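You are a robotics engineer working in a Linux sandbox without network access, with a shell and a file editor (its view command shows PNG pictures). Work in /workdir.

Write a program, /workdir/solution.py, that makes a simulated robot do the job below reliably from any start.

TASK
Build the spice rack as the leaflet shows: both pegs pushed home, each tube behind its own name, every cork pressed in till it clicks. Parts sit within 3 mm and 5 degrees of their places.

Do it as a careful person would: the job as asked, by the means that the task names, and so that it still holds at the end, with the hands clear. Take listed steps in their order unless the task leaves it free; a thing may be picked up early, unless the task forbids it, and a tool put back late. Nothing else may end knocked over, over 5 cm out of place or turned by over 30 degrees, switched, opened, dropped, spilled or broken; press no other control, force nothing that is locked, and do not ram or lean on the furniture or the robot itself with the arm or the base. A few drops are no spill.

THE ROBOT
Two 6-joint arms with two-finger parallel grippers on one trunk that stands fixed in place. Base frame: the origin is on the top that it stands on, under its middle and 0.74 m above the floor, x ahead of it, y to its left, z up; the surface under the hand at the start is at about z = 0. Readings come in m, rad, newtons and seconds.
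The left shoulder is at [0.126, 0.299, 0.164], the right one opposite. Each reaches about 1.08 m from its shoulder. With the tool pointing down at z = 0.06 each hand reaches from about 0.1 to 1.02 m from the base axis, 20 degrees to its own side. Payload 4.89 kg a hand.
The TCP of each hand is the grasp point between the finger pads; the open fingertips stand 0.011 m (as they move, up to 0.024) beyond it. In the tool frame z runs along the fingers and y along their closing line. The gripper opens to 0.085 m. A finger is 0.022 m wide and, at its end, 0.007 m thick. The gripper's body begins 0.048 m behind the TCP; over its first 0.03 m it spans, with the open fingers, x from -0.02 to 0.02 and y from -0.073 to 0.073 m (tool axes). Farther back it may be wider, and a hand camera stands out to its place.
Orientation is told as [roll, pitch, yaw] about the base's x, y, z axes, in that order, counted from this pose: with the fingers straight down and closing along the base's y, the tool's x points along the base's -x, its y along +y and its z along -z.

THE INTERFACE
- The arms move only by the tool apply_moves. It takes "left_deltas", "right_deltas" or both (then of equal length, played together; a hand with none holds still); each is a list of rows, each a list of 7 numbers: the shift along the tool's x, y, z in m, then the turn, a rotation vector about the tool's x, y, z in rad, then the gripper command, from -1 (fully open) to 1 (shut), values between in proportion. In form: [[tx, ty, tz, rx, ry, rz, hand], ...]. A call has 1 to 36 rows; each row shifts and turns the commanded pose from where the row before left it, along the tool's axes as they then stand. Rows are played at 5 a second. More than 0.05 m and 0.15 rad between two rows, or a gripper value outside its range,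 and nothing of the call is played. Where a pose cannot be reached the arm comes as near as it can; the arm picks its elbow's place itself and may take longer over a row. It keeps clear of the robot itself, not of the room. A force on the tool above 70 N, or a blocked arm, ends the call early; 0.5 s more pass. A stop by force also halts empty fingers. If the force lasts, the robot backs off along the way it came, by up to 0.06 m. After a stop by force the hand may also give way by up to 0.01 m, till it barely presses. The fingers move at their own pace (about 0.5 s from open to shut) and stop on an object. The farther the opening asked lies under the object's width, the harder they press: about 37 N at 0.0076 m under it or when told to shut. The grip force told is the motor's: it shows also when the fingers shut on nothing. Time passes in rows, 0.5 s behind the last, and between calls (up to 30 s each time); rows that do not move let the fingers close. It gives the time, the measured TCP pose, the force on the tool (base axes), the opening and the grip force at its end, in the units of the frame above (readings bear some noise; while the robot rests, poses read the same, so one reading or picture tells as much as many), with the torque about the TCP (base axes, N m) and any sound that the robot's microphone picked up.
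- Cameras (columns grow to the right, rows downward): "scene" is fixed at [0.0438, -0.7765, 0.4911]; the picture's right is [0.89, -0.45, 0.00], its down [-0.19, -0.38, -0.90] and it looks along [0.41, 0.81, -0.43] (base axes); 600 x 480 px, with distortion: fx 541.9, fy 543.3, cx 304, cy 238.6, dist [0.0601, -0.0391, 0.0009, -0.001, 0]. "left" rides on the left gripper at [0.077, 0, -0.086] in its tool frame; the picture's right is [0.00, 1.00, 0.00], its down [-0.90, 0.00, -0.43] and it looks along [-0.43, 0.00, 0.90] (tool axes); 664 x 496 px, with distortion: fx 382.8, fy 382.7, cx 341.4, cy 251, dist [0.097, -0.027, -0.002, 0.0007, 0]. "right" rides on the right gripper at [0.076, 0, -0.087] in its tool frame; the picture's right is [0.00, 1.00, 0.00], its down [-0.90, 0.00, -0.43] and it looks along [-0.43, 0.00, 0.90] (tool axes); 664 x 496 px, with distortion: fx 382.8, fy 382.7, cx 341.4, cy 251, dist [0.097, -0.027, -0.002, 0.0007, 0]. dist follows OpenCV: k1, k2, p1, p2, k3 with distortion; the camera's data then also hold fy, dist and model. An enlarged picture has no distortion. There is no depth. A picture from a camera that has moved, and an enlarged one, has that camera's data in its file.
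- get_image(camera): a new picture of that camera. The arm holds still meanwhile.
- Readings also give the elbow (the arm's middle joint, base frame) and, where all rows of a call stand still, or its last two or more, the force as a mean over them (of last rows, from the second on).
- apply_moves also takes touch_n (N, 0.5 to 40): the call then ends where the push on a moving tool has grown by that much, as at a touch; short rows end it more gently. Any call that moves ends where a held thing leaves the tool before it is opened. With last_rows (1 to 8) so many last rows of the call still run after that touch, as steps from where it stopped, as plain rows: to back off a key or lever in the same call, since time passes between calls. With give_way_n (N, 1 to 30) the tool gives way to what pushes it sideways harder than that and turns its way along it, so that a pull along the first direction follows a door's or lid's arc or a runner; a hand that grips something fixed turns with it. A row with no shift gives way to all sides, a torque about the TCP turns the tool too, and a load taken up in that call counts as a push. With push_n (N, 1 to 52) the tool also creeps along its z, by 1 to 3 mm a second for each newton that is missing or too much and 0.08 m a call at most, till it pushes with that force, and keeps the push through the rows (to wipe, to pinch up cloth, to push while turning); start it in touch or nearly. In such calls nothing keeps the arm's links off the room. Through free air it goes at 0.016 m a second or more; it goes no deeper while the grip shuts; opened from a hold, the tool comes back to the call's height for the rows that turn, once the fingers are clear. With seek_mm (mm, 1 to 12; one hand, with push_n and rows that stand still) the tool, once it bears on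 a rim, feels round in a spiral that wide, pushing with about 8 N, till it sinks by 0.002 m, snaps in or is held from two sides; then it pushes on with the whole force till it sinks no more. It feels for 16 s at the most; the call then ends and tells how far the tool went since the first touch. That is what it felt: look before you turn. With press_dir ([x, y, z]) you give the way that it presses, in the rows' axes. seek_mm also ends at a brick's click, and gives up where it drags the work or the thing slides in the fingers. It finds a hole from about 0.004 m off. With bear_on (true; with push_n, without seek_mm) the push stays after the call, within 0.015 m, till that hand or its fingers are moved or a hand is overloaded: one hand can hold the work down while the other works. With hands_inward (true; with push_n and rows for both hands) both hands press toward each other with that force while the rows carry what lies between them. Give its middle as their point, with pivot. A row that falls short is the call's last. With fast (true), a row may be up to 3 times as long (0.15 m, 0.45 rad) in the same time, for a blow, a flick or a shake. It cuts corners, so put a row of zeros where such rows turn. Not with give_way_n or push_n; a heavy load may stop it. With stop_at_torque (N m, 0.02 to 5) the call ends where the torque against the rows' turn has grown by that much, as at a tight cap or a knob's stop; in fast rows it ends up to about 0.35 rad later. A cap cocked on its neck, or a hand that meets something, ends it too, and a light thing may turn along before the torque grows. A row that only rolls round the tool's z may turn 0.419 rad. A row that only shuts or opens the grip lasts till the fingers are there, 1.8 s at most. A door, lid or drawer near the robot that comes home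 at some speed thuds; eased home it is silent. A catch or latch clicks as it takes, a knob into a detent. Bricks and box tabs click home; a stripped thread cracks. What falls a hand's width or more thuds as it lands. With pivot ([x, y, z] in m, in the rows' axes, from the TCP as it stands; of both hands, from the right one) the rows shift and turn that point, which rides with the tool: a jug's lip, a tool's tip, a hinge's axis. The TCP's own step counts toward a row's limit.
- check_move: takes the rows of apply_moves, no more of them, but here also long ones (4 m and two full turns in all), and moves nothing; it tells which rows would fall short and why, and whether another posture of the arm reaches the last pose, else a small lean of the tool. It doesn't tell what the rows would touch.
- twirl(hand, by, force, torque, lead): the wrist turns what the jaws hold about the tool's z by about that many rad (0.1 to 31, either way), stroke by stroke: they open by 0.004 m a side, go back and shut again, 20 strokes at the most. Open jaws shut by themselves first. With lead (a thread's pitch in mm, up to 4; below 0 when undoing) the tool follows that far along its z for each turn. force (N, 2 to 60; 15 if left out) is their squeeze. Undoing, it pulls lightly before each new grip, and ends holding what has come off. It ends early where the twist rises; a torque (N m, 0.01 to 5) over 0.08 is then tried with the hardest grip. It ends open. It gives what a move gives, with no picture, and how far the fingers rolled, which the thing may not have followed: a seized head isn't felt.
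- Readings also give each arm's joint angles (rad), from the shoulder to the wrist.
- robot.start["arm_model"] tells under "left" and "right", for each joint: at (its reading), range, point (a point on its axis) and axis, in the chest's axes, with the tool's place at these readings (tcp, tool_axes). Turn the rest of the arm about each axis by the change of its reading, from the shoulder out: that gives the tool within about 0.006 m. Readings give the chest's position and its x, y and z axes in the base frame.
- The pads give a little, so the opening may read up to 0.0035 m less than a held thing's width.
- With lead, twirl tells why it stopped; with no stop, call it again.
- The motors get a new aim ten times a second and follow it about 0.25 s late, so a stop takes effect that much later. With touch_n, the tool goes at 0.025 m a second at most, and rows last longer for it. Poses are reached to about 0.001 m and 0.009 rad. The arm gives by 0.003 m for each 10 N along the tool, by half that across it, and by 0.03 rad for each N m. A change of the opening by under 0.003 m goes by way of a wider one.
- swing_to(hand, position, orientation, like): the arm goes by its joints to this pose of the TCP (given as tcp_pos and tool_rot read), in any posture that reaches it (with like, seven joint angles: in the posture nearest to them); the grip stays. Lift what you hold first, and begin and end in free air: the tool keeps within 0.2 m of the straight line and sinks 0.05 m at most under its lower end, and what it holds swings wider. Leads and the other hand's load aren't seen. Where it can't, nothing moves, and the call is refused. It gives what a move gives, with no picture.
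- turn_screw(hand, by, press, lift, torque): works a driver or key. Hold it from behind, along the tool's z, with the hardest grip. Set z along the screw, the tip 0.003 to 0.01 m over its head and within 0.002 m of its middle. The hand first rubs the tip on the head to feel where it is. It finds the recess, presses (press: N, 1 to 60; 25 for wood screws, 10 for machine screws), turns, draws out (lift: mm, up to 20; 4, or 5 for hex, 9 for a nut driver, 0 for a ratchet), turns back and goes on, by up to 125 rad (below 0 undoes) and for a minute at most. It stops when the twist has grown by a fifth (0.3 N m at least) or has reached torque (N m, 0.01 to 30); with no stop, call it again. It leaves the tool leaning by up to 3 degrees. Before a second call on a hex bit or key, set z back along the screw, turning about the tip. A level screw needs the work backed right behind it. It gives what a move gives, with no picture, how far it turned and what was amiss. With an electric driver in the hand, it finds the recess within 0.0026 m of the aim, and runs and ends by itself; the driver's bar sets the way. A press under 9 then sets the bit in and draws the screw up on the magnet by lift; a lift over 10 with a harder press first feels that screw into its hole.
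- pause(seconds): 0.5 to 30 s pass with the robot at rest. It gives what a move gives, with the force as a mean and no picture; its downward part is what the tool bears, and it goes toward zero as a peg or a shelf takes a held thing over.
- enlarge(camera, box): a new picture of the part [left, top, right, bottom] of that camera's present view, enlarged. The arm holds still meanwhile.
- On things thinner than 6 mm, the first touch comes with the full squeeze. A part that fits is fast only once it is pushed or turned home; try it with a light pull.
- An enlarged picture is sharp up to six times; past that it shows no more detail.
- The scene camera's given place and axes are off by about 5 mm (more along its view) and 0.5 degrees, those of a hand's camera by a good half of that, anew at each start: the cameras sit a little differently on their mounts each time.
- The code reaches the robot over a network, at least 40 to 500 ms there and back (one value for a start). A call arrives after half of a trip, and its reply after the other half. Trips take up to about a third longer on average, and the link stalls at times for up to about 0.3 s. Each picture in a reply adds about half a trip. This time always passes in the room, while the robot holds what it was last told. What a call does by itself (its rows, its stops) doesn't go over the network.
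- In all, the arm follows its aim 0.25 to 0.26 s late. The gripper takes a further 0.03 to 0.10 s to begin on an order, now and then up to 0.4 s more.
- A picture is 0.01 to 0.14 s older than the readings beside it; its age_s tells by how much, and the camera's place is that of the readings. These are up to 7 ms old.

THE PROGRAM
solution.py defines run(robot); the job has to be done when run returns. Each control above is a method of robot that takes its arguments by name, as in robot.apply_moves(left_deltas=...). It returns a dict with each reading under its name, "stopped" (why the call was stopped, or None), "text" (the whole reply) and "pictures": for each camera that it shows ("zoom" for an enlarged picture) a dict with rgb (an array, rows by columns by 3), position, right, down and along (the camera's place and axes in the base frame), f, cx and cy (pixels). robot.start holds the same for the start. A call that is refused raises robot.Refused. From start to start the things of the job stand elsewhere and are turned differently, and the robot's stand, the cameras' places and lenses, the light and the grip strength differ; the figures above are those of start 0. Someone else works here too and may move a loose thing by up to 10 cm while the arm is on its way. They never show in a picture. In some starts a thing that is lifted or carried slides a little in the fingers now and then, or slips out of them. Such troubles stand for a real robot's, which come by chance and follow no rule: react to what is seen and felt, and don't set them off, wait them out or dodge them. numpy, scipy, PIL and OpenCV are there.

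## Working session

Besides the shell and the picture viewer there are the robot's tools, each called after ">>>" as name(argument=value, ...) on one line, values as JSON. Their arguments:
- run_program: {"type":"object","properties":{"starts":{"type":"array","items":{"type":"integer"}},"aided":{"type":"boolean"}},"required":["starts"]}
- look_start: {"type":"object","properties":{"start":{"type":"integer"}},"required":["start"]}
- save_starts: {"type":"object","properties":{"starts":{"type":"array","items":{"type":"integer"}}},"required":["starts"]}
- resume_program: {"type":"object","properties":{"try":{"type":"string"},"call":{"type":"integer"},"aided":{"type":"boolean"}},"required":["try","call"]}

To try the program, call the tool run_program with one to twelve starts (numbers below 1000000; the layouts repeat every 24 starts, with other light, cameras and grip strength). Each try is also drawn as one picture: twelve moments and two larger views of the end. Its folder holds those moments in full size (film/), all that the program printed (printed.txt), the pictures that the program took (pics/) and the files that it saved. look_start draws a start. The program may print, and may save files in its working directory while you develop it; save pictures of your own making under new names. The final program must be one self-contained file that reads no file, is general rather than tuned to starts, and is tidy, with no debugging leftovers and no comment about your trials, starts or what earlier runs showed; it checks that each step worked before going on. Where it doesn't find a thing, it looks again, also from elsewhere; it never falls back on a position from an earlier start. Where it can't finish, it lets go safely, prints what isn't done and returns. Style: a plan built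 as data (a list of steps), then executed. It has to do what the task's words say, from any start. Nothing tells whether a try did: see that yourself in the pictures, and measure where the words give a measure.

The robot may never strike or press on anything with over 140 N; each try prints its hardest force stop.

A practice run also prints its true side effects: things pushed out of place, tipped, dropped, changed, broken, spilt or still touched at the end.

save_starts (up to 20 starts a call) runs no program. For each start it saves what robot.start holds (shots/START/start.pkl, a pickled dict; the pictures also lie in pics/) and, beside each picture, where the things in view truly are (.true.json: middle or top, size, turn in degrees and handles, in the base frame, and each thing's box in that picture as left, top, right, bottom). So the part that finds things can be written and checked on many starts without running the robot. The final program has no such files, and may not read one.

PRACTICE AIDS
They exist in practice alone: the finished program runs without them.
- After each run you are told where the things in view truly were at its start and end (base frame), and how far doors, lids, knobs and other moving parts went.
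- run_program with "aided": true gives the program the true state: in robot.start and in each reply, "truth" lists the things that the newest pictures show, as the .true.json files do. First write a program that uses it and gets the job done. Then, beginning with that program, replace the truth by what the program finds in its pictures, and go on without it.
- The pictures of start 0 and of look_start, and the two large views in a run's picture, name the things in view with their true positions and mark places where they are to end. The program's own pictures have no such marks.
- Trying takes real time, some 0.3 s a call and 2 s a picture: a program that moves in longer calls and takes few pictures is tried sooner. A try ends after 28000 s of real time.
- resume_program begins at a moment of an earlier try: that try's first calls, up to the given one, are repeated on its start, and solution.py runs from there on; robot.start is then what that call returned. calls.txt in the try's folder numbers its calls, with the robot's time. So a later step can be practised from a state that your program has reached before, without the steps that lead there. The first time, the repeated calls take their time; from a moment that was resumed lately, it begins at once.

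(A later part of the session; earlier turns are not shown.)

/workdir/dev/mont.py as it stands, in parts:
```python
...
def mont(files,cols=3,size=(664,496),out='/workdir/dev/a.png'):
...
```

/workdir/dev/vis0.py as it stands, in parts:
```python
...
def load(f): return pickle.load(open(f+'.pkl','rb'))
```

```bash
cd /workdir; ls; ls src dev runs | head -150; cat src/a_geom.py
```

```text
dev
pics
runs
shots
solution.py
src
start0
dev:
a.png
b.png
cal0.npy
cmcheck.py
fitdims.py
kin.py
lib0.py
lib1.py
lib2.py
m0.png
m1.png
m2.png
m3.png
mk.py
mont.py
ortho.py
views.py
vis0.py

runs:
002_start1
004_start17
005_start17
006_start17
007_start0
008_start0
009_start0
010_start0
011_start0
012_start0
013_start0
014_start0
015_start0
015_start1
015_start10
015_start11
015_start2
015_start3
015_start4
015_start5
015_start6
015_start7
015_start8
015_start9
016_start12
016_start13
016_start15
016_start17
016_start18
016_start20
016_start21
016_start22
016_start26
016_start34
016_start35

src:
a_geom.py
b_world.py
d_arm.py
"""Builds the spice rack of the leaflet with two arms and their hand cameras.

The table is surveyed, the hand cameras are calibrated on the plinth, and then the steps of
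PLAN are carried out. Each step measures its part anew, plans its moves against a model of
the table, and is checked by touch and by sight before the next one begins.
Lengths are in metres; a pose is a 4 x 4 matrix in the base frame.
"""
from dataclasses import dataclass, field

import cv2
import numpy as np
from scipy.ndimage import gaussian_filter1d
from scipy.spatial.distance import cdist
from scipy.spatial.transform import Rotation

MM = 0.001
HANDS = ("right", "left")


class Trouble(Exception):
    """A step did not go as meant; it may be tried again."""


# ---------------------------------------------------------------- poses

def pose(position=(0, 0, 0), rotation=None):
    T = np.eye(4)
    T[:3, 3] = position
    if rotation is not None:
        T[:3, :3] = rotation
    return T


def turn(vector):
    return Rotation.from_rotvec(vector).as_matrix()


def flat(x=0.0, y=0.0, z=0.0, yaw=0.0):
    return pose((x, y, z), turn((0, 0, yaw)))


def nudged(T, step):
    """T shifted by step[:3] and turned about its own origin by step[3:], in base axes."""
    return pose(T[:3, 3] + step[:3], turn(step[3:]) @ T[:3, :3])


def shifted(T, shift):
    return pose(T[:3, 3] + shift, T[:3, :3])


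def raised(T, height):
    return shifted(T, (0, 0, height))


def difference(A, B):
    """The step that nudges pose B into pose A."""
    return np.r_[A[:3, 3] - B[:3, 3], Rotation.from_matrix(A[:3, :3] @ B[:3, :3].T).as_rotvec()]


def place(T, points):
    return np.asarray(points) @ T[:3, :3].T + T[:3, 3]


def heading(T):
    return np.arctan2(T[1, 0], T[0, 0])


def norm(v):
    return np.linalg.norm(v, axis=-1)


inv = np.linalg.inv
UP = np.array([0.0, 0.0, 1.0])
DOWN = pose(rotation=np.diag([-1.0, 1.0, -1.0]))


# ---------------------------------------------------------------- the robot's own shape

SHOULDER = np.array([0.06, -0.42, 0.164])
MIRROR = {"right": np.ones(3), "left": np.array([1.0, -1.0, 1.0])}
JOINT_LOW = np.array([-2.9, -1.6, 0.3, -1.1, 0.5, -2.98])
JOINT_HIGH = np.array([2.9, 1.9, 2.8, 4.7, 2.65, 2.98])
PARKED = np.array([1.0, -0.25, 0.7, 0.45, np.pi / 2, 1.0])
OPEN = 0.085


def forward(hand, q):
    """Tool poses for rows of joint angles, and the links as (from, to, radius, spheres)."""
    q1, q2, q3, q4, q5, q6 = np.atleast_2d(q).T[:, :, None]
    out = np.hstack([np.cos(q1), np.sin(q1), 0 * q1])
    side = np.cross(UP, out)
    upper = np.sin(q2) * out + np.cos(q2) * UP
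    fore = np.sin(q2 + q3) * out + np.cos(q2 + q3) * UP
    wrist = np.cos(q2 + q3 - q4) * out - np.sin(q2 + q3 - q4) * UP
    z = np.cross(side, wrist) * np.sin(q5) + side * np.cos(q5)
    x = -wrist * np.cos(q6) - np.cross(z, wrist) * np.sin(q6)
    base = SHOULDER + 0 * out
    elbow = base + 0.425 * upper + 0.007 * side
    first = elbow + 0.392 * fore
    second = first + 0.127 * side
    third = second + 0.1 * wrist
    links = [(base + 0.038 * side, base + 0.158 * side, 0.062, 4),
             (base + 0.138 * side + 0.05 * upper, base + 0.138 * side + 0.4 * upper, 0.052, 9),
             (elbow + 0.02 * side, elbow + 0.14 * side, 0.056, 4),
             (elbow + 0.04 * fore, first, 0.041, 10),
             (first - 0.02 * side, second, 0.042, 5),
             (second + 0.04 * wrist, third + 0.01 * wrist, 0.042, 3),
             (third - 0.02 * z, third + 0.06 * z, 0.042, 3)]
    m = MIRROR[hand]
    T = np.tile(np.eye(4), (len(q1), 1, 1))
    T[:, :3, :3] = np.stack([x, np.cross(z, x), z], axis=2) * m * m[:, None]
    T[:, :3, 3] = (third + 0.242 * z) * m
    return T, [(a * m, b * m, radius, count) for a, b, radius, count in links]


def inverse(hand, poses):
    """Joint angles, elbow up, for tool poses; a row is NaN where the arm does not reach."""
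    T, m = np.reshape(poses, (-1, 4, 4)), MIRROR[hand]
    x, z = T[:, :3, 0] * m, T[:, :3, 2] * m
    d = T[:, :3, 3] * m - 0.242 * z - SHOULDER
    with np.errstate(invalid="ignore"):
        q1 = np.arctan2(d[:, 1], d[:, 0]) - np.arcsin(0.134 / np.hypot(d[:, 0], d[:, 1]))
        out = np.stack([np.cos(q1), np.sin(q1), 0 * q1], axis=1)
        pitch = np.arctan2(-(z * out).sum(1), -z[:, 2])
        wrist = np.cos(pitch)[:, None] * out - np.sin(pitch)[:, None] * UP
        d = d - 0.1 * wrist
        far, high = (d * out).sum(1), d[:, 2]
        q3 = np.arccos((far ** 2 + high ** 2 - 0.425 ** 2 - 0.392 ** 2) / (2 * 0.425 * 0.392))
        q2 = np.arctan2(far, high) - np.arctan2(0.392 * np.sin(q3), 0.425 + 0.392 * np.cos(q3))
        q5 = np.arccos((z * np.cross(UP, out)).sum(1))
    q6 = np.arctan2(-(x * np.cross(z, wrist)).sum(1), -(x * wrist).sum(1))
    return np.stack([q1, q2, q3, q2 + q3 - pitch, q5, q6], axis=1)


def fingertip(gap):
    """How far the fingertips stand beyond the TCP at this opening."""
    return 0.024 - 0.0572 * (1 - np.sqrt(1 - ((gap / 2 - 0.005) / 0.0572) ** 2))


def gripper_spheres(gap):
    """Rows of x, y, z and radius in the tool frame: body, camera and fingers."""
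    half, tip = gap / 2 / MM, fingertip(gap) / MM
    balls = [(0, 0, -150, 42), (0, 0, -120, 43), (0, 0, -88, 41), (-38, 0, -100, 24),
             (50, 0, -118, 24), (81, 0, -98, 32)]
    for s in (-1, 1):
        balls += [(0, s * 48, -72, 22), (0, s * (34 + half / 2), -52, 18)]
        for x in (-7, 0, 7):
            balls += [(x, s * (half + 4), tip - back, 4.3) for back in (4, 11, 18, 25)]
        for x in (-6, 6):
            balls += [(x, s * (half + 8), tip - 33, 8), (x, s * (half + 17), tip - 49, 13)]
    return np.array(balls) * MM


def arm_spheres(hand, q, riders):
    """Centres (poses, spheres, 3) and radii of the arm's links, then of what rides on the tool."""
    T, links = forward(hand, q)
    centres = [np.linspace(a, b, count, axis=1) for a, b, _, count in links]
    radii = [np.full(count, radius) for _, _, radius, count in links]
    centres.append(np.einsum("nij,kj->nki", T[:, :3, :3], riders[:, :3]) + T[:, None, :3, 3])
    return np.concatenate(centres, axis=1), np.concatenate(radii + [riders[:, 3]])


def column(start, end, radius, count):
    return np.c_[np.linspace(start, end, count), np.full(count, radius)]


UPPER_ARM, FOREARM, WRIST, LINKS = 13, 17, 27, 38
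TRUNK = np.vstack([column((0, 0, 0.08), (-0.13, 0, 0.9), 0.026, 30),
                   column((-0.07, 0, 0.05), (0.02, 0, 0.05), 0.05, 4),
                   column((0, 0, 0.01), (-0.12, 0, 0.93), 0.055, 2)])
FEET = {hand: column((0.06, -0.42 * m[1], 0.02), (0.06, -0.42 * m[1], 0.185), 0.064, 6)
        for hand, m in MIRROR.items()}
```

```bash
cd /workdir; cat src/b_world.py; cat src/d_arm.py; cat /tmp/run.py
```

```text
# ---------------------------------------------------------------- the things on the table

def solid(centre, half, radius=0.0):
    """An upright box in mm, grown sideways by radius: a cylinder if it has no width."""
    return np.r_[centre, half, radius] * MM


SOLIDS = {
    "plinth": [solid((0, 0, 12), (180, 42.5, 12))],
    "rail": [solid((0, 0, 7), (180, 22, 7))],
    "upright": [solid((0, 0, 40), (9, 22, 26)), solid((0, 0, 50.5), (9, 12, 50.5))],
    "peg": [solid((0, -20, 0), (8, 12, 8)), solid((0, 12, 0), (4, 20, 4))],
    "tube": [solid((0, 0, 65), (0, 0, 65), 12.25)],
    "cork": [solid((0, 0, 18.5), (0, 0, 6.5), 13.2), solid((0, 0, 6), (0, 0, 6), 9.7)],
    "holder": [solid((0, 0, 15), (108, 54, 15))],
    "block": [solid((0, 0, 10), (65, 33, 10))],
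    "leaflet": [solid((0, 0, 0), (210, 150, 3))],
}
LOAD_SPHERES = {
    "rail": np.vstack([column((-168, y, 7), (168, y, 7), 14, 18) for y in (-11, 11)]) * MM,
    "upright": np.vstack([column((0, y, 10), (0, y, 60), 14, 4) for y in (-11, 11)]) * MM,
    "peg": column((0, -24, 0), (0, 26, 0), 10, 5) * MM,
    "tube": column((0, 0, 10), (0, 0, 100), 14, 7) * MM,
    "cork": column((0, 0, 10), (0, 0, 16), 14, 2) * MM,
}


@dataclass(eq=False)
class Thing:
    kind: str
    T: np.ndarray
    name: str = ""
    seat: np.ndarray = None  # its pose on the plinth, once it is built in


def distance_to(things, points):
    """Distance from each point to the nearest of the things."""
    nearest = np.full(points.shape[:-1], 1.0)
    for thing in things:
        local = (points - thing.T[:3, 3]) @ thing.T[:3, :3]
        for s in SOLIDS[thing.kind]:
            d = np.abs(local - s[:3]) - s[3:6]
            aside = np.hypot(np.maximum(d[..., 0], 0), np.maximum(d[..., 1], 0)) - s[6]
            gap = np.hypot(np.maximum(aside, 0), np.maximum(d[..., 2], 0))
            nearest = np.minimum(nearest, gap)
    return nearest


def sphere_gaps(centres, radii, others):
    d = cdist(centres.reshape(-1, 3), others[:, :3]) - others[:, 3]
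    return d.min(axis=1).reshape(centres.shape[:-1]) - radii


class Table:
    """What is known to stand on the table, and how much room it leaves an arm."""

    def __init__(self):
        self.things = []
        self.walls = np.array([0.70, 0.585])

    def all(self, kind):
        return [t for t in self.things if t.kind == kind]

    def loose(self, kind, name=""):
        return [t for t in self.all(kind) if t.seat is None and t.name == name]

    def room(self, hand, q, riders, other_arm, ignore=()):
        """Per pose and sphere: the distance to the things, and the room to spare to the robot."""
        lawful = ((q > JOINT_LOW) & (q < JOINT_HIGH)).all(axis=1)
        centres, radii = arm_spheres(hand, np.where(lawful[:, None], q, PARKED), riders)
        things = distance_to([t for t in self.things if t not in ignore], centres)
        walls = (self.walls - centres[..., :2]).min(axis=2)
        things = np.minimum(things, walls) - radii
        robot = np.minimum(sphere_gaps(centres, radii, TRUNK) - 0.005,
                           sphere_gaps(centres, radii, other_arm) - 0.024)
        own = norm(centres[:, WRIST:, None] - centres[:, None, :UPPER_ARM]) - radii[:UPPER_ARM]
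        own = np.minimum(own.min(axis=2), sphere_gaps(centres[:, WRIST:], 0, FEET[hand]))
        robot[:, WRIST:] = np.minimum(robot[:, WRIST:], own - radii[WRIST:] - 0.028)
        robot[~lawful] = -1.0
        return things, robot


# ---------------------------------------------------------------- moving an arm

TRAVEL_MARGIN = 0.025
LEVELS = (0.0, 0.2, 0.26, 0.32, 0.38, 0.46)


def straight(A, B, count):
    step = difference(B, A)
    return np.array([nudged(A, step * t) for t in np.linspace(0, 1, count + 1)[1:]])


def paced(poses):
    """Rows along a finely sampled leg, starting and ending slowly."""
    steps = np.array([difference(b, a) for a, b in zip(poses, poses[1:])])
    effort = np.maximum(norm(steps[:, :3]) / 0.042, norm(steps[:, 3:]) / 0.125)
    effort = np.r_[0, np.cumsum(effort + 1e-9)]
    count = int(np.ceil(effort[-1])) + 2
    speed = np.minimum(1, 0.35 * np.minimum(np.arange(count) + 1, count - np.arange(count)))
    at = np.interp(np.cumsum(speed) / speed.sum() * effort[-1], effort, np.arange(len(poses)))
    index = np.minimum(at.astype(int), len(steps) - 1)
    return [nudged(poses[i], steps[i] * (a - i)) for i, a in zip(index, at)]


class Arm:
    """One arm with its gripper and camera. Every move starts from the measured pose."""

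    def __init__(self, cell, hand):
        self.cell, self.hand = cell, hand
        self.gap = OPEN
        self.load = None
        self.hold = None  # the pose of the load in the tool frame
        self.mount = np.zeros(6)  # how the camera sits off its given place

    def read(self, name):
        return np.array(self.cell.reply[f"{self.hand}_{name}"])

    @property
    def T(self):
        return pose(self.read("tcp_pos"), Rotation.from_euler("xyz", self.read("tool_rot")).as_matrix()) @ DOWN

    @property
    def q(self):
        return inverse(self.hand, self.T)[0]

    @property
    def other(self):
        return next(arm for arm in self.cell.arms if arm is not self)

    def riders(self, gap=None, kind=None, hold=None):
        """Spheres of the gripper and its load: the present ones, or those of a planned grasp."""
        if gap is None:
            gap, hold = float(self.read("finger_gap")), self.hold
            kind = self.load.kind if self.load else None
        balls = gripper_spheres(gap)
        if kind is None:
            return balls
        load = LOAD_SPHERES[kind]
        return np.vstack([balls, np.c_[place(hold, load[:, :3]), load[:, 3]]])

    def spheres(self, q):
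        centres, radii = arm_spheres(self.hand, q, self.riders())
        return np.vstack([np.c_[centres[0], radii], FEET[self.hand]])

    def room(self, q, riders, ignore=(), other_q=PARKED):
        ignore = list(ignore) + [self.load]
        return self.cell.table.room(self.hand, q, riders, self.other.spheres(other_q), ignore)

    def play(self, poses, still=0, **options):
        """Plays poses as rows and returns why the arm stopped early, or None."""
        command = 1 - 2 * self.gap / OPEN
        rows = []
        for A, B in zip([self.T] + list(poses), poses):
            D = inv(A) @ B
            rows.append([*D[:3, 3], *Rotation.from_matrix(D[:3, :3]).as_rotvec(), command])
        rows = np.array(rows + [[0.0] * 6 + [command]] * still)
        for chunk in np.array_split(rows, -(-len(rows) // 36)):
            reply = self.cell.move(**{self.hand + "_deltas": chunk.tolist()}, **options)
            if "out of reach" in reply["text"]:
                raise Trouble(f"the {self.hand} arm fell short of a pose")
            if reply["stopped"]:
                return reply["stopped"]
        return None

    def grip(self, gap):
        self.gap = gap
        self.play([], still=1)

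    def glide(self, goal, **options):
        """A straight move through free air."""
        stopped = self.play(paced([self.T, goal]), **options)
        if stopped:
            raise Trouble(stopped)

    def route(self, goal):
        """Legs to the goal that keep clear of everything: up, across by the joints, and down."""
        start, riders, other_q = self.T, self.riders(), self.other.q
        things, robot = self.room(inverse(self.hand, [start, goal]), riders, other_q=other_q)
        need = np.minimum(things.min(axis=0) - 2 * MM, TRAVEL_MARGIN)
        need_robot = np.clip(robot.min(axis=0) - 2 * MM, -0.03, 0)

        def clear(leg):
            things, robot = self.room(inverse(self.hand, leg), riders, other_q=other_q)
            return (things >= need).all() and (robot >= need_robot).all()

        def across(A, B):
            qa, qb = inverse(self.hand, [A, B])
            count = int(np.nan_to_num(np.abs(qb - qa).max()) / 0.03) + 2
            return forward(self.hand, np.linspace(qa, qb, count))[0]

        ends = []
        for level in LEVELS:
            A, B = (raised(T, max(0, level - T[2, 3])) for T in (start, goal))
            up, down = [start, *straight(start, A, 12)], [B, *straight(B, goal, 12)]
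            if clear(up) and clear(down):
                ends.append((up, down))
                if clear(across(A, B)):
                    return [up, across(A, B), down]
        for _ in range(150 if ends else 0):
            up, down = ends[self.cell.dice.integers(len(ends))]
            x, y, z, yaw = self.cell.dice.uniform((0.25, -0.3, 0.2, -np.pi), (0.6, 0.3, 0.55, np.pi))
            via = flat(x, y, z, yaw) @ DOWN
            legs = [across(up[-1], via), across(via, down[0])]
            if all(clear(leg) for leg in legs):
                return [up, *legs, down]
        raise Trouble(f"no clear way for the {self.hand} arm")

    def travel(self, goal):
        legs = [leg for leg in self.route(goal) if norm(difference(leg[0], leg[-1])) > MM]
        stopped = self.play([T for leg in legs for T in paced(leg)], still=1)
        if stopped:
            raise Trouble(stopped)

    def park(self):
        if np.abs(self.q - PARKED).max() > 0.05:
            self.travel(forward(self.hand, PARKED)[0][0])
import pickle
LENS = pose((0.0765, 0, -0.0865), np.array([[0, 1, 0], [-0.9026, 0, -0.4305], [-0.4305, 0, 0.9026]]).T)
def aimed(eye, target, yaw):
    along = np.subtract(target, eye) / norm(np.subtract(target, eye))
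    right = np.cross([np.cos(yaw), np.sin(yaw), 0], along); right /= norm(right)
    return pose(eye, np.c_[right, np.cross(along, right), along]) @ inv(LENS)
class Cell:
    def __init__(s,robot):
        s.robot=robot; s.reply=robot.start; s.table=Table(); s.arms=[Arm(s,h) for h in HANDS]; s.dice=np.random.default_rng(0)
    def move(s,**k):
        s.reply=s.robot.apply_moves(**k); return s.reply
def run(robot):
    c=Cell(robot); out=[]
    def snap(a):
        r=robot.get_image(camera=a.hand); out.append(dict(hand=a.hand,pic=r['pictures'][a.hand],truth=r.get('truth'),q={b.hand:b.q for b in c.arms},T=a.T))
    for a in c.arms: a.glide(raised(a.T,0.42-a.T[2,3]))
    c.arms[0].park()
    for a,views in ((c.arms[1],[((.47,.36,.5),(.52,.42,0)),((.28,.28,.5),(.3,.36,0)),((.48,.08,.5),(.54,.06,0)),((.22,.05,.5),(.2,0,0))]),
                    (c.arms[0],[((.24,-.16,.5),(.22,-.32,0)),((.49,-.22,.5),(.54,-.38,0)),((.47,-.08,.5),(.48,-.14,0)),((.3,-.02,.5),(.3,.02,0))])):
        for e,t in views:
            a.travel(aimed(e,t,0)); snap(a)
        P=[t for o in out for t in o['truth'] if 'plinth' in t['name']][0]; x,y,_=P['centre']
        for yaw in (-1.9,-.6,.6,1.9):
            yaw=yaw+(.6 if a.hand=='right' else -.6)
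            G=aimed((x-.06*np.cos(yaw),y-.06*np.sin(yaw),.33),(x+.03*np.cos(yaw),y+.03*np.sin(yaw),0),yaw)
            try: a.travel(G); snap(a)
            except Trouble as e: print(e)
        a.park()
    pickle.dump(out,open('survey.pkl','wb'))
```

```bash
cd /workdir; cat dev/lib2.py; cat dev/mont.py; cat dev/ortho.py
```

```text
from scipy.ndimage import gaussian_filter1d
def pose4(p,R=None):
    T=np.eye(4); T[:3,3]=p
    if R is not None: T[:3,:3]=R
    return T
def nudge(T,x):
    return pose4(T[:3,3]+x[:3],Rot.from_rotvec(x[3:]).as_matrix()@T[:3,:3])
class View:
    def __init__(s,pic,cal):
        s.pic=pic; s.cal=cal; s.rgb=pic['rgb'].astype(np.float32)
        A=np.array([pic['right'],pic['down'],pic['along']]).T
        s.C=np.array(pic['position'])+A@cal[:3]; s.R=A@Rot.from_rotvec(cal[3:6]).as_matrix()
    def project(s,P):
        pic=s.pic; d=(P-s.C)@s.R; x=d[:,0]/d[:,2]; y=d[:,1]/d[:,2]
        if 'dist' in pic:
            k1,k2,p1,p2,k3=pic['dist'];r2=x*x+y*y
            f=1+k1*r2+k2*r2*r2+k3*r2**3
            x,y=x*f+2*p1*x*y+p2*(r2+2*x*x),y*f+p1*(r2+2*y*y)+2*p2*x*y
        return np.c_[pic['f']*x+pic['cx'],pic.get('fy',pic['f'])*y+pic['cy']]
def seg(a,b,A,B,n=12):
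    t=np.linspace(.12,.88,n)[:,None];a=np.array(a,float);b=np.array(b,float)
    return np.c_[(a+(b-a)*t)/1000,np.tile((b-a)/np.linalg.norm(b-a),(n,1)),np.tile(A,(n,1)),np.tile(B,(n,1))]
Z=[0,0,1]
def rect(cx,cy,hx,hy,z,n=8,side=False,A=Z):
    c=[(cx-hx,cy-hy,z),(cx+hx,cy-hy,z),(cx+hx,cy+hy,z),(cx-hx,cy+hy,z)];N=[(0,-1,0),(1,0,0),(0,1,0),(-1,0,0)]
    return np.vstack([seg(c[i],c[(i+1)%4],A,N[i] if side else A,n) for i in range(4)])
def ring(cx,cy,r,z,n=24,A=Z,side=False):
    a=np.arange(n)*2*np.pi/n;o=np.c_[np.cos(a),np.sin(a),0*a]
    return np.c_[(o*r+[cx,cy,z])/1000,-np.sin(a),np.cos(a),0*a,np.tile(A,(n,1)),o if side else np.tile(A,(n,1))]
def verts(hx,hy,z0,z1): return np.vstack([seg((a*hx,b*hy,z0),(a*hx,b*hy,z1),(a,0,0),(0,b,0)) for a in(1,-1) for b in (1,-1)])
SW=[0,2,1,3,5,4,6,8,7,9,11,10]
PLINTH=np.vstack([rect(0,0,180,42.5,24,40,True)]+[rect(i*40,-14.5,17.2,6.5,24) for i in range(-3,4)]+[ring(i*40,10.5,13.25,24) for i in range(-3,4)])
TENON=np.vstack([verts(9,12,80,97),rect(0,0,9,12,97,12,True),rect(0,0,6.35,9.25,101,12,True)]+[rect(0,84.5,4.5,4.5,s*12,8,A=[0,0,s])[:,SW] for s in (1,-1)])
PEG=np.vstack([verts(8,8,-32,-8),verts(4,4,-4,29),rect(0,0,8,8,-32,8,True,[0,0,-1]),rect(0,0,8,8,-8,8,True),rect(0,0,4,4,29,6,True)])[:,SW]
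def fit(E,T,views,sig,ranges=(3,2,1.2,.8),draw=None):
    x=np.zeros(6); sig=np.array(sig)/1000
    def world(x):
        U=nudge(T,x); R=U[:3,:3].T
        return E[:,:3]@R+U[:3,3],E[:,3:6]@R,E[:,6:9]@R,E[:,9:]@R
    for rng in ranges:
        P,Tn,A,B=world(x); M=[]
        for v in views:
            V=v.C-P; uv=v.project(P); t=v.project(P+Tn*1e-4)-uv; t/=np.linalg.norm(t,axis=1)[:,None]; nn=t[:,::-1]*[1,-1]
            sc=v.pic['f']/np.linalg.norm(V,axis=1).mean()/1000
            ok=np.where((((A*V).sum(1)>0)|((B*V).sum(1)>0))&(uv>8).all(1)&(uv<[655,487]).all(1))[0]
            R=max(2,rng*sc); s=np.arange(-R-2,R+2.01,.25)
            g=(uv[ok,None,None]+nn[ok,None,None]*s[None,:,None,None]+t[ok,None,None]*np.array([-2,-1,0,1,2])[None,None,:,None]).astype(np.float32).reshape(len(ok),-1,2)
            pr=cv2.remap(v.rgb,g,None,cv2.INTER_LINEAR).reshape(len(ok),len(s),5,3).mean(2)
            gr=np.linalg.norm(gaussian_filter1d(pr,3,axis=1,order=1),axis=2)*4
            pk=np.zeros_like(gr,bool); pk[:,1:-1]=(gr[:,1:-1]>gr[:,2:])&(gr[:,1:-1]>=gr[:,:-2])
            j=np.argmax(np.sqrt(gr)*pk*np.exp(-.5*(s/R*1.3)**2),1); st=gr[np.arange(len(j)),j]; k=st>2
            M.append((v,ok[k],(uv[ok]+nn[ok]*s[j][:,None])[k],nn[ok][k],sc,np.minimum(st[k]/15,1)))
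        def res(x):
            P=world(x)[0]; return np.concatenate([((v.project(P[i])-q)*nn).sum(1)/sc for v,i,q,nn,sc,w in M])
        w0=np.concatenate([m[5] for m in M])
        for it in range(5):
            r=res(x); J=np.array([(res(x+e*1e-5)-r)/1e-5 for e in np.eye(6)]).T
            w=w0/(1+(r/(rng*.3))**2)/0.5**2
            x=x-np.linalg.solve(J.T@(J*w[:,None])+np.diag(sig**-2.),J.T@(w*r)+x/sig**2)
    print('   fit',np.round(x*1000,2),'n',len(r),'med',np.round(np.median(abs(r)),2))
    if draw:
        for k,(v,i,*_) in enumerate(M):
            im=v.pic['rgb'][:,:,::-1].copy()
            for u in v.project(world(x)[0][i]): cv2.circle(im,(int(u[0]*16),int(u[1]*16)),10,(0,255,0),-1,cv2.LINE_AA,4)
            cv2.imwrite(f'{draw}_{k}.png',im)
    return nudge(T,x)
class B2(B):
    def sync(s,h): s.cmd[h]=s.pose(h)
    def view(s,h,name,cal,box=None):
        return View(list(s.snap(h,name,box)['pictures'].values())[0],cal)
    def T(s,h): return pose4(s.pose(h)[0],s.pose(h)[1])
import cv2,numpy as np,sys
def mont(files,cols=3,size=(664,496),out='/workdir/dev/a.png'):
    i=[]
    for f in files:
        im=cv2.imread(f) if isinstance(f,str) else f
        im=cv2.resize(im,size,interpolation=cv2.INTER_AREA if im.shape[1]>size[0] else cv2.INTER_CUBIC)
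        if isinstance(f,str): cv2.putText(im,f[-28:],(4,14),0,0.45,(0,255,255),1)
        i.append(im)
    while len(i)%cols: i.append(np.zeros_like(i[0]))
    cv2.imwrite(out,np.vstack([np.hstack(i[k:k+cols]) for k in range(0,len(i),cols)]))
if __name__=='__main__':
    mont(sys.argv[3:],int(sys.argv[2]),out='/workdir/dev/'+sys.argv[1]+'.png')
exec(open('/workdir/dev/vis0.py').read())
import sys; sys.path.insert(0,'/workdir/dev'); from mont import mont
def grid(im,x0,y0,res):
    for x in np.arange(0,.91,.1): cv2.line(im,(0,int((x-x0)/res)),(12,int((x-x0)/res)),(0,255,255)); cv2.putText(im,'%.1f'%x,(14,int((x-x0)/res)+4),0,.4,(0,255,255))
    for y in np.arange(-.7,.81,.1): cv2.line(im,(int((y-y0)/res),0),(int((y-y0)/res),12),(0,255,255)); cv2.putText(im,'%.1f'%y,(int((y-y0)/res)-10,24),0,.4,(0,255,255))
    return im
rows=[]
for s in (0,4,9):
    o=pickle.load(open(f'runs/015_start{s}/survey.pkl','rb')); r=[]
    for k in (0,9):
        im=ortho(o[k]['pic'],[.45,0.05,0],np.array([0,1,0]),np.array([1,0,0]),.8,.5,.0016)[:,:,::-1].copy()
        r.append(grid(im,-.05,-.75,.0016))
    rows.append(np.hstack(r))
cv2.imwrite('dev/a.png',np.vstack(rows))
```

```bash
cd /workdir; python3 - <<'E'
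import pickle,cv2,numpy as np,sys
sys.path.insert(0,'dev'); from mont import mont
o=pickle.load(open('runs/016_start21/survey.pkl','rb'))
print(o[0]['pic'].keys()); print({k:v for k,v in o[0]['pic'].items() if k!='rgb'})
for t in o[9]['truth']: print(t)
mont([o[k]['pic']['rgb'][:,:,::-1].copy() for k in (0,1,2,3,8,9,10,11,12)],3)
E
ls shots; ls shots/0 shots/0/pics
```

```text
dict_keys(['position', 'right', 'down', 'along', 'f', 'cx', 'cy', 'fy', 'dist', 'model', 'age_s', 'rgb'])
{'position': array([0.471 , 0.3577, 0.4993]), 'right': array([-0.001 ,  0.9927,  0.1207]), 'down': array([ 0.9951, -0.011 ,  0.0985]), 'along': array([ 0.0991,  0.1202, -0.9878]), 'f': 382.8, 'cx': 341.4, 'cy': 251.0, 'fy': 382.7, 'dist': array([ 0.097 , -0.027 , -0.002 ,  0.0007,  0.    ]), 'model': 'radial', 'age_s': 0.041}
{'name': 'slate plinth', 'centre': [0.306, 0.108, 0.012], 'size': [0.36, 0.085, 0.024], 'yaw': -87.0, 'tilt': 0, 'foot_top_z': [0.0, 0.024]}
{'name': 'oak upright', 'centre': [0.475, -0.331, 0.051], 'size': [0.018, 0.044, 0.101], 'yaw': -98.0, 'tilt': 0, 'foot_top_z': [0.0, 0.101]}
{'name': 'walnut peg', 'centre': [0.473, 0.248, 0.008], 'size': [0.016, 0.064, 0.016], 'yaw': -143.0, 'tilt': 0, 'foot_top_z': [0.0, 0.016]}
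{'name': 'oak upright', 'centre': [0.269, -0.282, 0.022], 'size': [0.018, 0.044, 0.101], 'yaw': 106.0, 'tilt': 90, 'foot_top_z': [0.0, 0.044]}
{'name': 'walnut peg', 'centre': [0.465, 0.013, 0.008], 'size': [0.016, 0.064, 0.016], 'yaw': -149.0, 'tilt': 0, 'foot_top_z': [0.0, 0.016]}
{'name': 'oak rail', 'centre': [0.4, 0.085, 0.007], 'size': [0.36, 0.044, 0.014], 'yaw': -91.0, 'tilt': 0, 'foot_top_z': [0.0, 0.014]}
{'name': 'red pepper tube', 'centre': [0.407, 0.374, 0.073], 'size': [0.025, 0.024, 0.13], 'yaw': -90.0, 'tilt': 0, 'foot_top_z': [0.008, 0.138]}
{'name': 'oregano tube', 'centre': [0.465, 0.401, 0.073], 'size': [0.025, 0.024, 0.13], 'yaw': -90.0, 'tilt': 0, 'foot_top_z': [0.008, 0.138]}
{'name': 'turmeric tube', 'centre': [0.407, 0.428, 0.073], 'size': [0.025, 0.024, 0.13], 'yaw': -90.0, 'tilt': 0, 'foot_top_z': [0.008, 0.138]}
{'name': 'cajun tube', 'centre': [0.464, 0.455, 0.073], 'size': [0.025, 0.024, 0.13], 'yaw': -90.0, 'tilt': 0, 'foot_top_z': [0.008, 0.138]}
{'name': 'garlic tube', 'centre': [0.406, 0.482, 0.073], 'size': [0.025, 0.024, 0.13], 'yaw': -90.0, 'tilt': 0, 'foot_top_z': [0.008, 0.138]}
{'name': 'cayenne tube', 'centre': [0.407, 0.32, 0.073], 'size': [0.025, 0.024, 0.13], 'yaw': -90.0, 'tilt': 0, 'foot_top_z': [0.008, 0.138]}
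{'name': 'curry tube', 'centre': [0.465, 0.347, 0.073], 'size': [0.025, 0.024, 0.13], 'yaw': -90.0, 'tilt': 0, 'foot_top_z': [0.008, 0.138]}
{'name': 'cork stopper', 'centre': [0.207, 0.124, 0.013], 'size': [0.027, 0.026, 0.025], 'yaw': -119.0, 'tilt': 0, 'foot_top_z': [0.0, 0.025]}
{'name': 'cork stopper', 'centre': [0.125, -0.125, 0.013], 'size': [0.027, 0.026, 0.025], 'yaw': 10.0, 'tilt': 0, 'foot_top_z': [0.0, 0.025]}
{'name': 'cork stopper', 'centre': [0.123, -0.306, 0.013], 'size': [0.027, 0.026, 0.025], 'yaw': -13.0, 'tilt': 0, 'foot_top_z': [0.0, 0.025]}
0
1
10
11
12
13
14
15
16
17
18
19
2
20
21
22
23
3
4
5
6
7
8
9
shots/0:
pics
start.pkl

shots/0/pics:
000_left.json
000_left.png
000_left.true.json
000_right.json
000_right.png
000_right.true.json
000_scene.json
000_scene.png
000_scene.true.json
```

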